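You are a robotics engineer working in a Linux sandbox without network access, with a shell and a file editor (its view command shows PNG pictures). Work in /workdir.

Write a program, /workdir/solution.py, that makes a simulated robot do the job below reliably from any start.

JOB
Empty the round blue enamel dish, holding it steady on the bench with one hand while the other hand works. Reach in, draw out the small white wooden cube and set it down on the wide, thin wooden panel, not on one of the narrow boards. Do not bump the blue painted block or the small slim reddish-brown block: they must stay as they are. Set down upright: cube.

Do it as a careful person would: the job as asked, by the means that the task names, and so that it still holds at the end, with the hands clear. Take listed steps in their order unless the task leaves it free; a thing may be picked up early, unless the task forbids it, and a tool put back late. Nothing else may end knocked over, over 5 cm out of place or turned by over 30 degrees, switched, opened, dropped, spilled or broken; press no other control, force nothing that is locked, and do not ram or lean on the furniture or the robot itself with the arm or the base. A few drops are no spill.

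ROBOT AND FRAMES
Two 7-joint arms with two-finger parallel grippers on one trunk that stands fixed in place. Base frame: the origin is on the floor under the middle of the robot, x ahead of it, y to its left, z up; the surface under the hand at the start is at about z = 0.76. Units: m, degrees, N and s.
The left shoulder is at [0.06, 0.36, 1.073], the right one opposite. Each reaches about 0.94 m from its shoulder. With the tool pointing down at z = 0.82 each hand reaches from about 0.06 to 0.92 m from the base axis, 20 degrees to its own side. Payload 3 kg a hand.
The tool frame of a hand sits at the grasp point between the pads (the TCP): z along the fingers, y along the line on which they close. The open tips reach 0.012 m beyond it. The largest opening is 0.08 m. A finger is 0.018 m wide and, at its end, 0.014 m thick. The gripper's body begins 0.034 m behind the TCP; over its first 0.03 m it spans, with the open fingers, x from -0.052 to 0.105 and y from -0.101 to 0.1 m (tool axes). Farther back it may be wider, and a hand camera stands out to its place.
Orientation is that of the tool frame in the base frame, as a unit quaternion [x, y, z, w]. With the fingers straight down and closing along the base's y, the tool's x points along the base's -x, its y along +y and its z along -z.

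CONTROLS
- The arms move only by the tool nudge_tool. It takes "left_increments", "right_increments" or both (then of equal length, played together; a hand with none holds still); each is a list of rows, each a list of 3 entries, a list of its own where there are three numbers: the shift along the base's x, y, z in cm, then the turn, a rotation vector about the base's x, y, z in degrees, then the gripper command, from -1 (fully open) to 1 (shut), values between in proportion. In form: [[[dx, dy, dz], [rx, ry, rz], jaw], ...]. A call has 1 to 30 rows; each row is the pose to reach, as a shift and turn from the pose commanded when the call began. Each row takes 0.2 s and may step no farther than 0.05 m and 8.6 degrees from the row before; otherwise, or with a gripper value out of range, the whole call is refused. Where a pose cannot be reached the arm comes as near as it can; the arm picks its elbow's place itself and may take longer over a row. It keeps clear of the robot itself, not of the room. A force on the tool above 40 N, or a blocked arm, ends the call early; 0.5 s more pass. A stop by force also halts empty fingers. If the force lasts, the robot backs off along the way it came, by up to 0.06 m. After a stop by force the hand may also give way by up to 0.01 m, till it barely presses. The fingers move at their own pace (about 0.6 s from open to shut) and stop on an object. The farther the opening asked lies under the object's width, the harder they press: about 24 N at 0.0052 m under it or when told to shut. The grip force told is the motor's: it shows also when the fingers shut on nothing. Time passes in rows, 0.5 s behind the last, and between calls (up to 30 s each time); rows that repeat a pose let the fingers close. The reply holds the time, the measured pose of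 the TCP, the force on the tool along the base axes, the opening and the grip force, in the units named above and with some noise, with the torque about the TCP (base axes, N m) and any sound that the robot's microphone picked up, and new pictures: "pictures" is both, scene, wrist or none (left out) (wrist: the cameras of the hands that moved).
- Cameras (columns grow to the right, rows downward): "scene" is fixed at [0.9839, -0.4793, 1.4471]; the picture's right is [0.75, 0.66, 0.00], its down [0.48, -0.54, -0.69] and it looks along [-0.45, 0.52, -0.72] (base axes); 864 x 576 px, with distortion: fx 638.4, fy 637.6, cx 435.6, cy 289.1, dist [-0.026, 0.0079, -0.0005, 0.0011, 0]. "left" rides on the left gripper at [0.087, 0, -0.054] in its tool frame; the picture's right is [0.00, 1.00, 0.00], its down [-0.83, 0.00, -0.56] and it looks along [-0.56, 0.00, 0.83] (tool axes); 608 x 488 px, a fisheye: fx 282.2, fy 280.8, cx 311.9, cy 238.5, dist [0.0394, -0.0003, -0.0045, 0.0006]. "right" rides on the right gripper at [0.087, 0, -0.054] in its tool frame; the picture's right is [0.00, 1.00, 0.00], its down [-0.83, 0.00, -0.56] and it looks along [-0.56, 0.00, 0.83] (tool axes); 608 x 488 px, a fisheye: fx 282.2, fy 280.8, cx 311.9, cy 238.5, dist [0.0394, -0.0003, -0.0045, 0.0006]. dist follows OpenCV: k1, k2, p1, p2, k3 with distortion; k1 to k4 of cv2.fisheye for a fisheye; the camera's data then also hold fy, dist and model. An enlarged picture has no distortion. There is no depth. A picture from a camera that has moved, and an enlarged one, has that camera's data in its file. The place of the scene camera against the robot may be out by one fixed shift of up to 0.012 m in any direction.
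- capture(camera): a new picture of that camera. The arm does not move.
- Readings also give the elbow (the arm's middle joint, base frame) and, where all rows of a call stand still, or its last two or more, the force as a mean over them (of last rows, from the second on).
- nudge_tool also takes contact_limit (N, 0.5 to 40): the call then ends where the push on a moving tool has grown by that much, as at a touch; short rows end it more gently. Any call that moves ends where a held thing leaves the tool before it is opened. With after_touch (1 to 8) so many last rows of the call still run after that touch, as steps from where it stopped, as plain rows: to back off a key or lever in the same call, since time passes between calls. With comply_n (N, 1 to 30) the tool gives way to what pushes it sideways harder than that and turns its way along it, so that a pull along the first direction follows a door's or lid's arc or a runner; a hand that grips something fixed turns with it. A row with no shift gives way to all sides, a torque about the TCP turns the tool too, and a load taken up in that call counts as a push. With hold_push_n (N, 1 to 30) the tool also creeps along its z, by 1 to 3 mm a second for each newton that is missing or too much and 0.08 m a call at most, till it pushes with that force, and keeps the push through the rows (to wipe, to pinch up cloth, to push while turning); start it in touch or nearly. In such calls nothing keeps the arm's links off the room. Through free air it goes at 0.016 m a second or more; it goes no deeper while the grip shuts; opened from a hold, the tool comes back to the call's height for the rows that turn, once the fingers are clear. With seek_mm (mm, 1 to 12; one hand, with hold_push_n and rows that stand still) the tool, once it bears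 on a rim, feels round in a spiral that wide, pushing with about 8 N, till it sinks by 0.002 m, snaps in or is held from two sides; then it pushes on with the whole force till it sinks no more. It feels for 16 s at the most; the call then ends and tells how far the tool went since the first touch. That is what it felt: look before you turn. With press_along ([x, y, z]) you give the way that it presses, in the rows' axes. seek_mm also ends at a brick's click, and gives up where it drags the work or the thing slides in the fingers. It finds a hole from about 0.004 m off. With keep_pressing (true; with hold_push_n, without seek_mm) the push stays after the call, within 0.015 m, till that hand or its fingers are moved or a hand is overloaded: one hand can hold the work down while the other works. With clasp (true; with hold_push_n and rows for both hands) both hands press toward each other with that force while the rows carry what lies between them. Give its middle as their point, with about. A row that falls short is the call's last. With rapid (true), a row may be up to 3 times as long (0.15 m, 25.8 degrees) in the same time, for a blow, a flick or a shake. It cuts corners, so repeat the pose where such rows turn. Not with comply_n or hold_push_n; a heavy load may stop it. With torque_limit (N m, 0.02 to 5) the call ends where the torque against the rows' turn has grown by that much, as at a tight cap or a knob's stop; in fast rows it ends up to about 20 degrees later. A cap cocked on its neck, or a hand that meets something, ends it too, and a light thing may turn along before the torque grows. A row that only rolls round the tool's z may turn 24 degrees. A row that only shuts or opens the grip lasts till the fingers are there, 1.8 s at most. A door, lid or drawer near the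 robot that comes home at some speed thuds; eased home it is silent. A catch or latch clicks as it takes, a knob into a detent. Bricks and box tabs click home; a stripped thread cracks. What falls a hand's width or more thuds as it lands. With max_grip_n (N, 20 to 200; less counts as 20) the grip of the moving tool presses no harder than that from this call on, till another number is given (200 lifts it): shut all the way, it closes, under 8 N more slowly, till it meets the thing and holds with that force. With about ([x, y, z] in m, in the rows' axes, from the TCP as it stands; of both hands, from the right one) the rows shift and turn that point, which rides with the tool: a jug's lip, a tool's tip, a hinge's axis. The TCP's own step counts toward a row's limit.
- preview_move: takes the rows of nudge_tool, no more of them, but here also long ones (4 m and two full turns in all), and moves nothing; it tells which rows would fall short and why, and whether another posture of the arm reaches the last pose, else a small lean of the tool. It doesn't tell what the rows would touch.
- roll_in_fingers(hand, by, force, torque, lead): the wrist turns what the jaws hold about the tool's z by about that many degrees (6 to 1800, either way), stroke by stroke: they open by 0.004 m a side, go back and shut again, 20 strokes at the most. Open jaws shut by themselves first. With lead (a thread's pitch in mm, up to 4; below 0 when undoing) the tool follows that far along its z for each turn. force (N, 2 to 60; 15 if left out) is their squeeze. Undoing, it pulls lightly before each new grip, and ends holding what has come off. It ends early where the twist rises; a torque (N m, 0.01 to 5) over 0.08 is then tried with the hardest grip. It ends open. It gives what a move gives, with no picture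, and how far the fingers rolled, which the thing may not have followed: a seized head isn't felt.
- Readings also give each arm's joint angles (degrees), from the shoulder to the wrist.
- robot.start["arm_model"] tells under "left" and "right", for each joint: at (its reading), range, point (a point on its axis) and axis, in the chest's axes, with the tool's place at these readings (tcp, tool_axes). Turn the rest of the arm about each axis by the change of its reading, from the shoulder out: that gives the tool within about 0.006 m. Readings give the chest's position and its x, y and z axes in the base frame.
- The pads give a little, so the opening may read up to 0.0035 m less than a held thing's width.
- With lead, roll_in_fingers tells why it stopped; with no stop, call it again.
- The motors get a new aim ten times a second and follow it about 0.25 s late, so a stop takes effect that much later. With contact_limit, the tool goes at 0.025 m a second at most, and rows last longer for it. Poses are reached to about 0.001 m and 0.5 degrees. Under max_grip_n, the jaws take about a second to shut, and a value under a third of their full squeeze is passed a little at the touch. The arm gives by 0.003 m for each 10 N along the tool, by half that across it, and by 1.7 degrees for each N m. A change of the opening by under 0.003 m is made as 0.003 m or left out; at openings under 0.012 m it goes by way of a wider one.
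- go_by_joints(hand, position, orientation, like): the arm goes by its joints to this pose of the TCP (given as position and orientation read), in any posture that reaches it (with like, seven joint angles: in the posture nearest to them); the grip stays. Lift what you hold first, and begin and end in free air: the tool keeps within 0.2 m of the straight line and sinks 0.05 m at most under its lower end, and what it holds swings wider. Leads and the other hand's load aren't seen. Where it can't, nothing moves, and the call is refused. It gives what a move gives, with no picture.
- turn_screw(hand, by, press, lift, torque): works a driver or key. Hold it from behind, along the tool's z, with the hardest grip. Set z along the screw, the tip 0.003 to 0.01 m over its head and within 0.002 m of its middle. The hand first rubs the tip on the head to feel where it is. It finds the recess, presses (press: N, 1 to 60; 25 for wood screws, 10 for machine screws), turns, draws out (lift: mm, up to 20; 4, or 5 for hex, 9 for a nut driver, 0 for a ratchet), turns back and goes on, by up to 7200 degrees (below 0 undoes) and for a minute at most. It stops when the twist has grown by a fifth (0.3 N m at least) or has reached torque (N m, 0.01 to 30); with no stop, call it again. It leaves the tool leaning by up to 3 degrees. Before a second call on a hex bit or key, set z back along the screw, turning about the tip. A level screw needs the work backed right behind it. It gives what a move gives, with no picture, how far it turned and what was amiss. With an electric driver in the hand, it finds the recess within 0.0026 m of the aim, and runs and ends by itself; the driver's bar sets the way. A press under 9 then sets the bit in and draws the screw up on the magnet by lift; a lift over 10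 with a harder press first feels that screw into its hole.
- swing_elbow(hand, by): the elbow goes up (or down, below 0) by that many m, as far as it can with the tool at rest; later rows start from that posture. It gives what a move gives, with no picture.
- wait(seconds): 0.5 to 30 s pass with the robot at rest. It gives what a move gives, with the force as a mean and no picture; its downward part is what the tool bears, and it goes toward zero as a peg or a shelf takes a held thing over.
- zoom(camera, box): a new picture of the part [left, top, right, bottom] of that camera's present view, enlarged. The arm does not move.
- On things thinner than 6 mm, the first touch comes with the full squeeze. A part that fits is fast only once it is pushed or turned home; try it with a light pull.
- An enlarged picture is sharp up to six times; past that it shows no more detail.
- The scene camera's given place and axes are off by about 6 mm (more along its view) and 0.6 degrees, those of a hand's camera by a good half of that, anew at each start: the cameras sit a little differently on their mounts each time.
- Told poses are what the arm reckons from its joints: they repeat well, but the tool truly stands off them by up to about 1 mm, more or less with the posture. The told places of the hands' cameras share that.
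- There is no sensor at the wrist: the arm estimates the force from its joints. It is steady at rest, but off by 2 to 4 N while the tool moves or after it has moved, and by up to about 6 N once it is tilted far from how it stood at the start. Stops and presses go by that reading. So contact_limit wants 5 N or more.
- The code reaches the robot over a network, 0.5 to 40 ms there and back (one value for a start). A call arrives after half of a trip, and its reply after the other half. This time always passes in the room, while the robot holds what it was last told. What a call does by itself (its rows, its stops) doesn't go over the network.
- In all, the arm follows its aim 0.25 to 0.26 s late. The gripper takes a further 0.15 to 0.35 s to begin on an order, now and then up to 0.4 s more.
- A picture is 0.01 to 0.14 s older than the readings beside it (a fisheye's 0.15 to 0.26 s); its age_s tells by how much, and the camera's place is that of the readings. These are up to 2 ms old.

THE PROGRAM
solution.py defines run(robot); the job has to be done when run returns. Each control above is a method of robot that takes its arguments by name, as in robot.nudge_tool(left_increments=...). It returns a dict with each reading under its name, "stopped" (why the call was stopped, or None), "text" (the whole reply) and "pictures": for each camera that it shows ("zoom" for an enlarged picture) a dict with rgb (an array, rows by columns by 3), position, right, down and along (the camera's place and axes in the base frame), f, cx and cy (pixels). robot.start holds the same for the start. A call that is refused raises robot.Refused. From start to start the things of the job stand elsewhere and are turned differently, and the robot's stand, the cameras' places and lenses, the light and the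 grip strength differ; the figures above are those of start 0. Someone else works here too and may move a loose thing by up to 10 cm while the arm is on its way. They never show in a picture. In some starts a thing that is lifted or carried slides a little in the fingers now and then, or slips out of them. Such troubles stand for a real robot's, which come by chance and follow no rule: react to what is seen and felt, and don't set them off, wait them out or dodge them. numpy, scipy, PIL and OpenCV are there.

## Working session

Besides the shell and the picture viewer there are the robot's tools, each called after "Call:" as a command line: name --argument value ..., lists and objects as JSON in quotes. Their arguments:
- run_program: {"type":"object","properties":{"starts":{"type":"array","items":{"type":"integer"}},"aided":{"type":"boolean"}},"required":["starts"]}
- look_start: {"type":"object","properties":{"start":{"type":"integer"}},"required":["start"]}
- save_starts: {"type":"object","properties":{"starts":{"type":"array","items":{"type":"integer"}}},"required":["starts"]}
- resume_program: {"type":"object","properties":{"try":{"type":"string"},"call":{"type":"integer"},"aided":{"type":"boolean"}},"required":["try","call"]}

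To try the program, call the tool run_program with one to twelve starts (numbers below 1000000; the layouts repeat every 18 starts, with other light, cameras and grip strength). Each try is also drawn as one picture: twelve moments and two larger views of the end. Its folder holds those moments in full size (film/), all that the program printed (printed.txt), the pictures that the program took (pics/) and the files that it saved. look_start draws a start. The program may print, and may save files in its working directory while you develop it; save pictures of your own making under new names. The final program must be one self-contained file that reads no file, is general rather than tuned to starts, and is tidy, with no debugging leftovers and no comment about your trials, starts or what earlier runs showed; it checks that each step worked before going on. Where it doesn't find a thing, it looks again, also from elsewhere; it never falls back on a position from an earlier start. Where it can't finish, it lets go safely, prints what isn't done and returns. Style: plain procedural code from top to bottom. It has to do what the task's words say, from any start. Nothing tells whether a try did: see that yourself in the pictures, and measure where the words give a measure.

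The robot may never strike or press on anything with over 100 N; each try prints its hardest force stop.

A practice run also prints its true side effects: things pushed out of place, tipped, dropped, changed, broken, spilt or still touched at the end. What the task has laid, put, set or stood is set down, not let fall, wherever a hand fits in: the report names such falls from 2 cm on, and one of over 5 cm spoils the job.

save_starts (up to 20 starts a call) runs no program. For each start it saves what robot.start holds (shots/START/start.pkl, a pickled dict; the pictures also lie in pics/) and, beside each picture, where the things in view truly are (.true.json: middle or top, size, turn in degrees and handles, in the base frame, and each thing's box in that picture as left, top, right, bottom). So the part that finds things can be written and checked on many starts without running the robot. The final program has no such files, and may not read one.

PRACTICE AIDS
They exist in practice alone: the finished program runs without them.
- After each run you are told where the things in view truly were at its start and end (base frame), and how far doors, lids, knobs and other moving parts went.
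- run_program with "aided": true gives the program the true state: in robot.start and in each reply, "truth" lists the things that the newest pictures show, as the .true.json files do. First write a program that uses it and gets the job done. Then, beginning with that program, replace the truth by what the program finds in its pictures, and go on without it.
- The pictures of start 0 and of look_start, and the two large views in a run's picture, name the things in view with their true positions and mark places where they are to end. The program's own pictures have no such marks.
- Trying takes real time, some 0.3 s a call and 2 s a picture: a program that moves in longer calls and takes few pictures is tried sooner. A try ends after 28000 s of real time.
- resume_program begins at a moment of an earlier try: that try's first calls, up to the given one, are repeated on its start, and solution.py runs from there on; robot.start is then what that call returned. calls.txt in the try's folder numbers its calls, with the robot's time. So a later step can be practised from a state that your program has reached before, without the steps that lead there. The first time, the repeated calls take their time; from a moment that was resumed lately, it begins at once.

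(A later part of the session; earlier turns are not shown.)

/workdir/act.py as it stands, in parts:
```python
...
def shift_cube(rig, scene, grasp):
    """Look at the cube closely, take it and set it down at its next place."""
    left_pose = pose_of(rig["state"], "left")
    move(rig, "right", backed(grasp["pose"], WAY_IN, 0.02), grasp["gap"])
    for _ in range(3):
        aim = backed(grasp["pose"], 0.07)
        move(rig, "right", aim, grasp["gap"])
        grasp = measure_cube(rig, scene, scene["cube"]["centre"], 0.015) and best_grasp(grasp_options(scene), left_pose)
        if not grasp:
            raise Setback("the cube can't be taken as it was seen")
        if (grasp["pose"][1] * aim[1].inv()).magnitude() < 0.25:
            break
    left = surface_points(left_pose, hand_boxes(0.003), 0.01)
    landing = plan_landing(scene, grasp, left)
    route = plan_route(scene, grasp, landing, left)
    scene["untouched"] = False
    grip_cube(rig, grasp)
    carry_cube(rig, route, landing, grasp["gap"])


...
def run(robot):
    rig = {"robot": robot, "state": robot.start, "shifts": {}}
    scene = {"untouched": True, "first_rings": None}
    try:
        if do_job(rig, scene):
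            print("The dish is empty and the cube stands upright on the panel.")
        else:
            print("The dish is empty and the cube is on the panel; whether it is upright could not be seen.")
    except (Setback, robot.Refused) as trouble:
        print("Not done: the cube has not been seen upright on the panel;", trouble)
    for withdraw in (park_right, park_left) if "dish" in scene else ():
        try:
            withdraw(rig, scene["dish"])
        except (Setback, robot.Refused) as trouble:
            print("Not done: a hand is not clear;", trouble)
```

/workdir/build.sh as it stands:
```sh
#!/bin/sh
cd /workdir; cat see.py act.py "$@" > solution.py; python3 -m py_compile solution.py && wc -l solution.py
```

Call:
run_program --starts '[500,505,508,511,516,518]' --aided true

```text
start 500: the program ran to its end; ended at 154 s after 168 calls; force stops 0; side effects: none; picture: runs/030_start500/film.png
truly, at the start (base frame, m): enamel dish middle [0.436, 0.02, 0.778], turned -90.0 degrees; cube offcut middle [0.437, 0.019, 0.784], turned -90.0 degrees; spare panel top top [0.671, 0.02, 0.778], turned -90.0 degrees; painted offcut middle [0.666, 0.159, 0.793], turned -90.0 degrees; slim offcut middle [0.673, -0.122, 0.788], turned -90.0 degrees; sanding block middle [0.616, 0.35, 0.775], turned -5.0 degrees; yellow tape lock middle [0.613, -0.245, 0.799], slid to 0.0 (shut 0.0, open 0.01); yellow tape measure middle [0.606, -0.285, 0.795], turned 80.0 degrees; front nail middle [0.766, 0.365, 0.818], slid to 0.0 (shut 0.0, open 0.029); yellow tape hook middle [0.608, -0.273, 0.769], slid to -0.0 (shut 0.0, open 0.554); red pencil middle [0.746, -0.33, 0.764], turned -10.0 degrees; middle nail middle [0.826, 0.365, 0.818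], slid to 0.0 (shut 0.0, open 0.029); nailed block middle [0.826, 0.365, 0.782], turned 0.0 degrees; felt waxing block middle [0.871, -0.28, 0.774], turned -80.0 degrees; small try square middle [0.793, -0.47, 0.765], turned 0.0 degrees; back nail middle [0.886, 0.365, 0.818], slid to 0.0 (shut 0.0, open 0.029)
truly, at the end (base frame, m): enamel dish middle [0.436, 0.018, 0.778], turned -92.0 degrees; cube offcut middle [0.624, 0.001, 0.798], turned -94.0 degrees; spare panel top top [0.671, 0.02, 0.778], turned -90.0 degrees; painted offcut middle [0.666, 0.159, 0.793], turned -90.0 degrees; slim offcut middle [0.673, -0.122, 0.788], turned -90.0 degrees; yellow tape lock middle [0.613, -0.245, 0.799], slid to 0.0 (shut 0.0, open 0.01); yellow tape measure middle [0.606, -0.285, 0.795], turned 80.0 degrees; yellow tape hook middle [0.608, -0.273, 0.769], slid to -0.0 (shut 0.0, open 0.554); sanding block middle [0.616, 0.35, 0.775], turned -5.0 degrees; front nail middle [0.766, 0.365, 0.818], slid to 0.0 (shut 0.0, open 0.029); spare panel middle [0.671, 0.02, 0.769], turned -89.0 degrees; red pencil middle [0.746, -0.33, 0.764], turned -10.0 degrees; middle nail middle [0.826, 0.365, 0.818], slid to 0.0 (shut 0.0, open 0.029); small try square middle [0.793, -0.47, 0.765], turned 0.0 degrees; sundries drawer middle [0.543, 0.04, 0.632], slid to 0.0 (shut 0.0, open 0.32); nailed block middle [0.826, 0.365, 0.782], turned 0.0 degrees
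truly, parts that move: yellow tape lock slides from 0 (shut) to 10 (open) mm: 0 at the start, 0 to 0 on the way, 0 at the end; front nail slides from 0 (shut) to 29 (open) mm: 0 at the start, 0 to 0 on the way, 0 at the end; yellow tape hook slides from 0 (shut) to 554 (open) mm: -0 at the start, -0 to -0 on the way, -0 at the end; middle nail slides from 0 (shut) to 29 (open) mm: 0 at the start, 0 to 0 on the way, 0 at the end; back nail slides from 0 (shut) to 29 (open) mm: 0 at the start, 0 to 0 on the way, 0 at the end; tool drawer slides from 0 (shut) to 320 (open) mm: 0 at the start, 0 to 0 on the way, 0 at the end; sundries drawer slides from 0 (shut) to 320 (open) mm: 0 at the start, 0 to 0 on the way, 0 at the end
Trying again: fuzz
Trying again: the dish, the panel and the cube were not all made out
Trying again: fuzz reach_in
Trying again: the dish is not where it was
Trying again: the dish is not where it was
Trying again: fuzz
The dish is empty and the cube stands upright on the panel.

start 505: the program ran to its end; ended at 129 s after 127 calls; force stops 0; side effects: none; picture: runs/030_start505/film.png
truly, at the start (base frame, m): enamel dish middle [0.52, -0.03, 0.778], turned -90.0 degrees; cube offcut middle [0.521, -0.031, 0.784], turned -90.0 degrees; spare panel top top [0.755, -0.03, 0.778], turned -90.0 degrees; painted offcut middle [0.75, 0.109, 0.793], turned -90.0 degrees; slim offcut middle [0.757, -0.172, 0.788], turned -90.0 degrees; sanding block middle [0.7, 0.3, 0.775], turned -5.0 degrees; yellow tape lock middle [0.697, -0.295, 0.799], slid to 0.0 (shut 0.0, open 0.01); yellow tape measure middle [0.69, -0.335, 0.795], turned 80.0 degrees; yellow tape hook middle [0.692, -0.323, 0.769], slid to -0.0 (shut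 0.0, open 0.554); spare panel middle [0.755, -0.03, 0.769], turned -89.0 degrees; nailed block middle [0.91, 0.315, 0.782], turned 0.0 degrees; tool drawer middle [0.593, 0.45, 0.632], slid to 0.0 (shut 0.0, open 0.32)
truly, at the end (base frame, m): enamel dish middle [0.516, -0.028, 0.778], turned -92.0 degrees; cube offcut middle [0.709, -0.047, 0.798], turned -92.0 degrees; spare panel top top [0.755, -0.03, 0.778], turned -90.0 degrees; painted offcut middle [0.75, 0.109, 0.793], turned -90.0 degrees; slim offcut middle [0.757, -0.172, 0.788], turned -90.0 degrees; yellow tape lock middle [0.697, -0.295, 0.799], slid to 0.0 (shut 0.0, open 0.01); yellow tape measure middle [0.69, -0.335, 0.795], turned 80.0 degrees; yellow tape hook middle [0.692, -0.323, 0.769], slid to -0.0 (shut 0.0, open 0.554); sanding block middle [0.7, 0.3, 0.775], turned -5.0 degrees; front nail middle [0.85, 0.315, 0.818], slid to 0.0 (shut 0.0, open 0.029); spare panel middle [0.755, -0.03, 0.769], turned -89.0 degrees; red pencil middle [0.83, -0.38, 0.764], turned -10.0 degrees; small try square middle [0.843, -0.52, 0.765], turned 0.0 degrees; middle nail middle [0.91, 0.315, 0.818], slid to 0.0 (shut 0.0, open 0.029); nailed block middle [0.91, 0.315, 0.782], turned 0.0 degrees
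truly, parts that move: yellow tape lock slides from 0 (shut) to 10 (open) mm: 0 at the start, 0 to 0 on the way, 0 at the end; yellow tape hook slides from 0 (shut) to 554 (open) mm: -0 at the start, -0 to -0 on the way, -0 at the end; tool drawer slides from 0 (shut) to 320 (open) mm: 0 at the start, 0 to 0 on the way, 0 at the end; sundries drawer slides from 0 (shut) to 320 (open) mm: 0 at the start, 0 to 0 on the way, 0 at the end; front nail slides from 0 (shut) to 29 (open) mm: 0 at the start, 0 to 0 on the way, 0 at the end; middle nail slides from 0 (shut) to 29 (open) mm: 0 at the start, 0 to 0 on the way, 0 at the end
Trying again: the dish is not where it was
Trying again: the dish is not where it was
Trying again: fuzz reach_in
The dish is empty and the cube stands upright on the panel.

start 508: the program ran to its end; ended at 249 s after 258 calls; force stops 0; side effects: none; picture: runs/030_start508/film.png
truly, at the start (base frame, m): enamel dish middle [0.595, 0.02, 0.778], turned -90.0 degrees; cube offcut middle [0.596, 0.019, 0.784], turned -90.0 degrees; spare panel top top [0.83, 0.02, 0.778], turned -90.0 degrees; painted offcut middle [0.825, 0.159, 0.793], turned -90.0 degrees; slim offcut middle [0.832, -0.122, 0.788], turned -90.0 degrees; sanding block middle [0.775, 0.35, 0.775], turned -5.0 degrees; yellow tape lock middle [0.772, -0.245, 0.799], slid to 0.0 (shut 0.0, open 0.01); yellow tape measure middle [0.765, -0.285, 0.795], turned 80.0 degrees; yellow tape hook middle [0.767, -0.273, 0.769], slid to -0.0 (shut 0.0, open 0.554); spare panel middle [0.83, 0.02, 0.769], turned -89.0 degrees; front nail middle [0.925, 0.365, 0.818], slid to 0.0 (shut 0.0, open 0.029); small try square middle [0.843, -0.47, 0.765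], turned 0.0 degrees
truly, at the end (base frame, m): enamel dish middle [0.593, 0.02, 0.778], turned -92.0 degrees; cube offcut middle [0.785, 0.005, 0.798], turned -95.0 degrees; spare panel top top [0.83, 0.02, 0.778], turned -90.0 degrees; painted offcut middle [0.825, 0.159, 0.793], turned -90.0 degrees; slim offcut middle [0.832, -0.122, 0.788], turned -90.0 degrees; yellow tape lock middle [0.772, -0.245, 0.799], slid to 0.0 (shut 0.0, open 0.01); yellow tape measure middle [0.765, -0.285, 0.795], turned 80.0 degrees; yellow tape hook middle [0.767, -0.273, 0.769], slid to -0.0 (shut 0.0, open 0.554); spare panel middle [0.83, 0.02, 0.769], turned -89.0 degrees; red pencil middle [0.905, -0.33, 0.764], turned -10.0 degrees; sanding block middle [0.775, 0.35, 0.775], turned -5.0 degrees; small try square middle [0.843, -0.47, 0.765], turned 0.0 degrees; felt waxing block middle [1.03, -0.28, 0.774], turned -80.0 degrees; planed board middle [1.01, 0.02, 0.775], turned -91.0 degrees; front nail middle [0.925, 0.365, 0.818], slid to 0.0 (shut 0.0, open 0.029); wax tin middle [1.125, -0.29, 0.775], turned -90.0 degrees
truly, parts that move: yellow tape lock slides from 0 (shut) to 10 (open) mm: 0 at the start, 0 to 0 on the way, 0 at the end; yellow tape hook slides from 0 (shut) to 554 (open) mm: -0 at the start, -0 to -0 on the way, -0 at the end; front nail slides from 0 (shut) to 29 (open) mm: 0 at the start, 0 to 0 on the way, 0 at the end; middle nail slides from 0 (shut) to 29 (open) mm: 0 at the start, 0 to 0 on the way, 0 at the end; sundries drawer slides from 0 (shut) to 320 (open) mm: 0 at the start, 0 to 0 on the way, 0 at the end; tool drawer slides from 0 (shut) to 320 (open) mm: 0 at the start, 0 to 0 on the way, 0 at the end
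Trying again: the dish, the panel and the cube were not all made out
Trying again: the cube can't be taken as it was seen
Trying again: the cube can't be taken as it was seen
Trying again: fuzz carry_cube
Trying again: the cube can't be taken as it was seen
Trying again: fuzz carry_cube
Trying again: fuzz
Trying again: fuzz carry_cube
Trying again: fuzz
Trying again: fuzz
Trying again: fuzz reach_in
The dish is empty and the cube stands upright on the panel.
Not done: a hand is not clear; fuzz

start 511: the program ran to its end; ended at 83 s after 88 calls; force stops 0; side effects: none; picture: runs/030_start511/film.png
truly, at the start (base frame, m): enamel dish middle [0.481, -0.03, 0.778], turned -90.0 degrees; cube offcut middle [0.482, -0.031, 0.784], turned -90.0 degrees; spare panel top top [0.716, -0.03, 0.778], turned -90.0 degrees; painted offcut middle [0.711, 0.109, 0.793], turned -90.0 degrees; slim offcut middle [0.718, -0.172, 0.788], turned -90.0 degrees; yellow tape lock middle [0.658, -0.295, 0.799], slid to 0.0 (shut 0.0, open 0.01); yellow tape measure middle [0.651, -0.335, 0.795], turned 80.0 degrees; yellow tape hook middle [0.653, -0.323, 0.769], slid to -0.0 (shut 0.0, open 0.554); sanding block middle [0.661, 0.3, 0.775], turned -5.0 degrees; front nail middle [0.811, 0.315, 0.818], slid to 0.0 (shut 0.0, open 0.029); red pencil middle [0.791, -0.38, 0.764], turned -10.0 degrees; spare panel middle [0.716, -0.03, 0.769], turned -89.0 degrees; middle nail middle [0.871, 0.315, 0.818], slid to 0.0 (shut 0.0, open 0.029); small try square middle [0.843, -0.52, 0.765], turned 0.0 degrees; nailed block middle [0.871, 0.315, 0.782], turned 0.0 degrees; back nail middle [0.931, 0.315, 0.818], slid to 0.0 (shut 0.0, open 0.029)
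truly, at the end (base frame, m): enamel dish middle [0.483, -0.025, 0.778], turned -85.0 degrees; cube offcut middle [0.669, -0.043, 0.798], turned -94.0 degrees; spare panel top top [0.716, -0.03, 0.778], turned -90.0 degrees; painted offcut middle [0.711, 0.109, 0.793], turned -90.0 degrees; slim offcut middle [0.718, -0.172, 0.788], turned -90.0 degrees; yellow tape lock middle [0.658, -0.295, 0.799], slid to 0.0 (shut 0.0, open 0.01); yellow tape measure middle [0.651, -0.335, 0.795], turned 80.0 degrees; yellow tape hook middle [0.653, -0.323, 0.769], slid to -0.0 (shut 0.0, open 0.554); sanding block middle [0.661, 0.3, 0.775], turned -5.0 degrees; front nail middle [0.811, 0.315, 0.818], slid to 0.0 (shut 0.0, open 0.029); spare panel middle [0.716, -0.03, 0.769], turned -89.0 degrees; red pencil middle [0.791, -0.38, 0.764], turned -10.0 degrees; middle nail middle [0.871, 0.315, 0.818], slid to 0.0 (shut 0.0, open 0.029); small try square middle [0.843, -0.52, 0.765], turned 0.0 degrees; nailed block middle [0.871, 0.315, 0.782], turned 0.0 degrees; sundries drawer middle [0.593, -0.01, 0.632], slid to 0.0 (shut 0.0, open 0.32)
truly, parts that move: yellow tape lock slides from 0 (shut) to 10 (open) mm: 0 at the start, 0 to 0 on the way, 0 at the end; yellow tape hook slides from 0 (shut) to 554 (open) mm: -0 at the start, -0 to -0 on the way, -0 at the end; front nail slides from 0 (shut) to 29 (open) mm: 0 at the start, 0 to 0 on the way, 0 at the end; middle nail slides from 0 (shut) to 29 (open) mm: 0 at the start, 0 to 0 on the way, 0 at the end; back nail slides from 0 (shut) to 29 (open) mm: 0 at the start, 0 to 0 on the way, 0 at the end; sundries drawer slides from 0 (shut) to 320 (open) mm: 0 at the start, 0 to 0 on the way, 0 at the end
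Trying again: the dish, the panel and the cube were not all made out
Trying again: fuzz
The dish is empty and the cube stands upright on the panel.

start 516: the program ran to its end; ended at 87 s after 89 calls; force stops 0; side effects: none; picture: runs/030_start516/film.png
truly, at the start (base frame, m): enamel dish middle [0.453, 0.02, 0.778], turned -90.0 degrees; cube offcut middle [0.454, 0.019, 0.784], turned -90.0 degrees; spare panel top top [0.688, 0.02, 0.778], turned -90.0 degrees; painted offcut middle [0.683, 0.159, 0.793], turned -90.0 degrees; slim offcut middle [0.69, -0.122, 0.788], turned -90.0 degrees; sanding block middle [0.633, 0.35, 0.775], turned -5.0 degrees; yellow tape lock middle [0.63, -0.245, 0.799], slid to 0.0 (shut 0.0, open 0.01); front nail middle [0.783, 0.365, 0.818], slid to 0.0 (shut 0.0, open 0.029); yellow tape measure middle [0.623, -0.285, 0.795], turned 80.0 degrees; yellow tape hook middle [0.625, -0.273, 0.769], slid to -0.0 (shut 0.0, open 0.554); middle nail middle [0.843, 0.365, 0.818], slid to 0.0 (shut 0.0, open 0.029); nailed block middle [0.843, 0.365, 0.782], turned 0.0 degrees; red pencil middle [0.763, -0.33, 0.764], turned -10.0 degrees; back nail middle [0.903, 0.365, 0.818], slid to 0.0 (shut 0.0, open 0.029); tool drawer middle [0.543, 0.5, 0.632], slid to 0.0 (shut 0.0, open 0.32); spare panel middle [0.688, 0.02, 0.769], turned -89.0 degrees
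truly, at the end (base frame, m): enamel dish middle [0.451, 0.021, 0.778], turned -91.0 degrees; cube offcut middle [0.64, 0.004, 0.798], turned -94.0 degrees; spare panel top top [0.688, 0.02, 0.778], turned -90.0 degrees; painted offcut middle [0.683, 0.159, 0.793], turned -90.0 degrees; slim offcut middle [0.69, -0.122, 0.788], turned -90.0 degrees; yellow tape lock middle [0.63, -0.245, 0.799], slid to 0.0 (shut 0.0, open 0.01); yellow tape measure middle [0.623, -0.285, 0.795], turned 80.0 degrees; yellow tape hook middle [0.625, -0.273, 0.769], slid to -0.0 (shut 0.0, open 0.554); sanding block middle [0.633, 0.35, 0.775], turned -5.0 degrees; front nail middle [0.783, 0.365, 0.818], slid to 0.0 (shut 0.0, open 0.029); spare panel middle [0.688, 0.02, 0.769], turned -89.0 degrees; red pencil middle [0.763, -0.33, 0.764], turned -10.0 degrees; small try square middle [0.793, -0.47, 0.765], turned 0.0 degrees; middle nail middle [0.843, 0.365, 0.818], slid to 0.0 (shut 0.0, open 0.029); sundries drawer middle [0.543, 0.04, 0.632], slid to 0.0 (shut 0.0, open 0.32); nailed block middle [0.843, 0.365, 0.782], turned 0.0 degrees
truly, parts that move: yellow tape lock slides from 0 (shut) to 10 (open) mm: 0 at the start, 0 to 0 on the way, 0 at the end; front nail slides from 0 (shut) to 29 (open) mm: 0 at the start, 0 to 0 on the way, 0 at the end; yellow tape hook slides from 0 (shut) to 554 (open) mm: -0 at the start, -0 to -0 on the way, -0 at the end; middle nail slides from 0 (shut) to 29 (open) mm: 0 at the start, 0 to 0 on the way, 0 at the end; back nail slides from 0 (shut) to 29 (open) mm: 0 at the start, 0 to 0 on the way, 0 at the end; tool drawer slides from 0 (shut) to 320 (open) mm: 0 at the start, 0 to 0 on the way, 0 at the end; sundries drawer slides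 from 0 (shut) to 320 (open) mm: 0 at the start, 0 to 0 on the way, 0 at the end
Trying again: the dish, the panel and the cube were not all made out
Trying again: the cube can't be taken as it was seen
The dish is empty and the cube stands upright on the panel.

start 518: the program ran to its end; ended at 117 s after 122 calls; force stops 0; side effects: none; picture: runs/030_start518/film.png
truly, at the start (base frame, m): enamel dish middle [0.436, 0.02, 0.778], turned -90.0 degrees; cube offcut middle [0.437, 0.019, 0.784], turned -90.0 degrees; spare panel top top [0.671, 0.02, 0.778], turned -90.0 degrees; painted offcut middle [0.666, 0.159, 0.793], turned -90.0 degrees; slim offcut middle [0.673, -0.122, 0.788], turned -90.0 degrees; yellow tape lock middle [0.613, -0.245, 0.799], slid to 0.0 (shut 0.0, open 0.01); yellow tape measure middle [0.606, -0.285, 0.795], turned 80.0 degrees; sanding block middle [0.616, 0.35, 0.775], turned -5.0 degrees; yellow tape hook middle [0.608, -0.273, 0.769], slid to -0.0 (shut 0.0, open 0.554); front nail middle [0.766, 0.365, 0.818], slid to 0.0 (shut 0.0, open 0.029); middle nail middle [0.826, 0.365, 0.818], slid to 0.0 (shut 0.0, open 0.029); nailed block middle [0.826, 0.365, 0.782], turned 0.0 degrees; spare panel middle [0.671, 0.02, 0.769], turned -89.0 degrees; red pencil middle [0.746, -0.33, 0.764], turned -10.0 degrees; back nail middle [0.886, 0.365, 0.818], slid to 0.0 (shut 0.0, open 0.029); small try square middle [0.793, -0.47, 0.765], turned 0.0 degrees
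truly, at the end (base frame, m): enamel dish middle [0.434, 0.019, 0.778], turned -91.0 degrees; cube offcut middle [0.632, 0.008, 0.798], turned -93.0 degrees; spare panel top top [0.671, 0.02, 0.778], turned -90.0 degrees; painted offcut middle [0.666, 0.159, 0.793], turned -90.0 degrees; slim offcut middle [0.673, -0.122, 0.788], turned -90.0 degrees; yellow tape lock middle [0.613, -0.245, 0.799], slid to 0.0 (shut 0.0, open 0.01); yellow tape measure middle [0.606, -0.285, 0.795], turned 80.0 degrees; yellow tape hook middle [0.608, -0.273, 0.769], slid to -0.0 (shut 0.0, open 0.554); sanding block middle [0.616, 0.35, 0.775], turned -5.0 degrees; front nail middle [0.766, 0.365, 0.818], slid to 0.0 (shut 0.0, open 0.029); spare panel middle [0.671, 0.02, 0.769], turned -89.0 degrees; red pencil middle [0.746, -0.33, 0.764], turned -10.0 degrees; middle nail middle [0.826, 0.365, 0.818], slid to 0.0 (shut 0.0, open 0.029); small try square middle [0.793, -0.47, 0.765], turned 0.0 degrees; sundries drawer middle [0.543, 0.04, 0.632], slid to 0.0 (shut 0.0, open 0.32); nailed block middle [0.826, 0.365, 0.782], turned 0.0 degrees
truly, parts that move: yellow tape lock slides from 0 (shut) to 10 (open) mm: 0 at the start, 0 to 0 on the way, 0 at the end; yellow tape hook slides from 0 (shut) to 554 (open) mm: -0 at the start, -0 to -0 on the way, -0 at the end; front nail slides from 0 (shut) to 29 (open) mm: 0 at the start, 0 to 0 on the way, 0 at the end; middle nail slides from 0 (shut) to 29 (open) mm: 0 at the start, 0 to 0 on the way, 0 at the end; back nail slides from 0 (shut) to 29 (open) mm: 0 at the start, 0 to 0 on the way, 0 at the end; sundries drawer slides from 0 (shut) to 320 (open) mm: 0 at the start, 0 to 0 on the way, 0 at the end; tool drawer slides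 from 0 (shut) to 320 (open) mm: 0 at the start, 0 to 0 on the way, 0 at the end
Trying again: the dish, the panel and the cube were not all made out
Trying again: the dish is not where it was
Trying again: fuzz
The dish is empty and the cube stands upright on the panel.
```

```bash
cd /workdir && python3 - <<'EOF'
s=open('act.py').read()
old='''        try:
            withdraw(rig, scene["dish"])
        except (Setback, robot.Refused) as trouble:
            print("Not done: a hand is not clear;", trouble)
'''
new='''        for _ in range(3):
            with contextlib.suppress(Setback, robot.Refused):
                withdraw(rig, scene["dish"])
                break
        else:
            print("Not done: a hand has not come clear of the bench.")
'''
assert s.count(old)==1; open('act.py','w').write(s.replace(old,new))
EOF
./build.sh; awk 'length>120' solution.py; python3 -m pyflakes solution.py 2>/dev/null; tail -20 solution.py
cp see.py keep/see4.py; cp act.py keep/act4.py; cp solution.py keep/v4.py
for r in runs/029_start{320,501,502,503,504} runs/030_*; do echo -n "$r: "; grep -E "^ +(find_|spot_)[a-z_]+ None" $r/log.txt | awk '{print $1}' | sort | uniq -c | tr '\n' ' '; echo -n " | stops: "; grep stopped $r/log.txt | grep -v "carry_cube right" | cut -c1-60 | tr '\n' ';'; echo; done
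echo; grep -hE "^ +find_cube" runs/029_start{320,501,502,503,504}/log.txt runs/030_*/log.txt | grep -v None | sed -E 's/.*\(\[([^]]*)\].*/\1/' | python3 -c "
import sys,numpy as np
a=np.array([[float(x) for x in l.split(',')] for l in sys.stdin]);e=np.linalg.norm(a,axis=1);print(len(e),'cube err mm median/95/max',np.percentile(e,[50,95,100]).round(1))"
echo; grep -h "    UP" runs/029_start{320,501,502,503,504}/log.txt runs/030_*/log.txt | sed 's/ at .*//' | sort | uniq -c
```

```text
867 solution.py
    raise Setback("too many steps have failed")


def run(robot):
    rig = {"robot": robot, "state": robot.start, "shifts": {}}
    scene = {"untouched": True, "first_rings": None}
    try:
        if do_job(rig, scene):
            print("The dish is empty and the cube stands upright on the panel.")
        else:
            print("The dish is empty and the cube is on the panel; whether it is upright could not be seen.")
    except (Setback, robot.Refused) as trouble:
        print("Not done: the cube has not been seen upright on the panel;", trouble)
    for withdraw in (park_right, park_left) if "dish" in scene else ():
        for _ in range(3):
            with contextlib.suppress(Setback, robot.Refused):
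                withdraw(rig, scene["dish"])
                break
        else:
            print("Not done: a hand has not come clear of the bench.")
runs/029_start320:  | stops: 
runs/029_start501:       1 find_cube       1 find_panel  | stops: 
runs/029_start502:  | stops: 
runs/029_start503:  | stops: 106 89.2 nud do_job/free_right right [0.4642, 0.0104, 0.799];
runs/029_start504:  | stops: 
runs/030_start500:       2 find_rings  | stops: 
runs/030_start505:       1 find_panel       2 find_rings  | stops: 
runs/030_start508:       1 find_panel       2 find_rings  | stops: 125 102.6 nud do_job/free_right right [0.5924, 0.0164, 0.794;152 131.1 nud do_job/free_right right [0.5926, 0.0154, 0.793;168 149.0 nud do_job/free_right right [0.5924, 0.0152, 0.794;186 167.0 nud grip_cube/reach_in right [0.5921, 0.0199, 0.79;188 169.5 nud do_job/free_right right [0.5921, 0.0195, 0.795;206 191.9 nud do_job/free_right right [0.5919, 0.0167, 0.792;
runs/030_start511:       1 find_rings  | stops: 
runs/030_start516:  | stops: 
runs/030_start518:       1 find_panel       1 find_rings  | stops: 

79 cube err mm median/95/max [1.8 3.1 4.7]

      6     UP False [0.0, 0.0, 1.0] true tilt 0
     51     UP True [0.0, 0.0, 1.0] true tilt 0
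```

Call:
run_program --starts '[320]' --aided false

```text
start 320: the program ran to its end; ended at 63 s after 56 calls; force stops 0; side effects: none; picture: runs/031_start320/film.png
truly, at the start (base frame, m): enamel dish middle [0.436, 0.02, 0.778], turned -90.0 degrees; cube offcut middle [0.437, 0.019, 0.784], turned -90.0 degrees; spare panel top top [0.671, 0.02, 0.778], turned -90.0 degrees; painted offcut middle [0.666, 0.159, 0.793], turned -90.0 degrees; slim offcut middle [0.673, -0.122, 0.788], turned -90.0 degrees; sanding block middle [0.616, 0.35, 0.775], turned -5.0 degrees; yellow tape lock middle [0.613, -0.245, 0.799], slid to 0.0 (shut 0.0, open 0.01); front nail middle [0.766, 0.365, 0.818], slid to 0.0 (shut 0.0, open 0.029); yellow tape measure middle [0.606, -0.285, 0.795], turned 80.0 degrees; yellow tape hook middle [0.608, -0.273, 0.769], slid to -0.0 (shut 0.0, open 0.554); middle nail middle [0.826, 0.365, 0.818], slid to 0.0 (shut 0.0, open 0.029); nailed block middle [0.826, 0.365, 0.782], turned 0.0 degrees; back nail middle [0.886, 0.365, 0.818], slid to 0.0 (shut 0.0, open 0.029); red pencil middle [0.746, -0.33, 0.764], turned -10.0 degrees; spare panel middle [0.671, 0.02, 0.769], turned -89.0 degrees; felt waxing block middle [0.871, -0.28, 0.774], turned -80.0 degrees
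truly, at the end (base frame, m): enamel dish middle [0.435, 0.02, 0.778], turned -91.0 degrees; cube offcut middle [0.627, 0.01, 0.798], turned -93.0 degrees; spare panel top top [0.671, 0.02, 0.778], turned -90.0 degrees; painted offcut middle [0.666, 0.159, 0.793], turned -90.0 degrees; slim offcut middle [0.673, -0.122, 0.788], turned -90.0 degrees; yellow tape lock middle [0.613, -0.245, 0.799], slid to 0.0 (shut 0.0, open 0.01); yellow tape measure middle [0.606, -0.285, 0.795], turned 80.0 degrees; yellow tape hook middle [0.608, -0.273, 0.769], slid to -0.0 (shut 0.0, open 0.554); sanding block middle [0.616, 0.35, 0.775], turned -5.0 degrees; front nail middle [0.766, 0.365, 0.818], slid to 0.0 (shut 0.0, open 0.029); spare panel middle [0.671, 0.02, 0.769], turned -89.0 degrees; red pencil middle [0.746, -0.33, 0.764], turned -10.0 degrees; middle nail middle [0.826, 0.365, 0.818], slid to 0.0 (shut 0.0, open 0.029); small try square middle [0.793, -0.47, 0.765], turned 0.0 degrees; sundries drawer middle [0.543, 0.04, 0.632], slid to 0.0 (shut 0.0, open 0.32); nailed block middle [0.826, 0.365, 0.782], turned 0.0 degrees
truly, parts that move: yellow tape lock slides from 0 (shut) to 10 (open) mm: 0 at the start, 0 to 0 on the way, 0 at the end; front nail slides from 0 (shut) to 29 (open) mm: 0 at the start, 0 to 0 on the way, 0 at the end; yellow tape hook slides from 0 (shut) to 554 (open) mm: -0 at the start, -0 to -0 on the way, -0 at the end; middle nail slides from 0 (shut) to 29 (open) mm: 0 at the start, 0 to 0 on the way, 0 at the end; back nail slides from 0 (shut) to 29 (open) mm: 0 at the start, 0 to 0 on the way, 0 at the end; sundries drawer slides from 0 (shut) to 320 (open) mm: 0 at the start, 0 to 0 on the way, 0 at the end
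The dish is empty and the cube stands upright on the panel.
```

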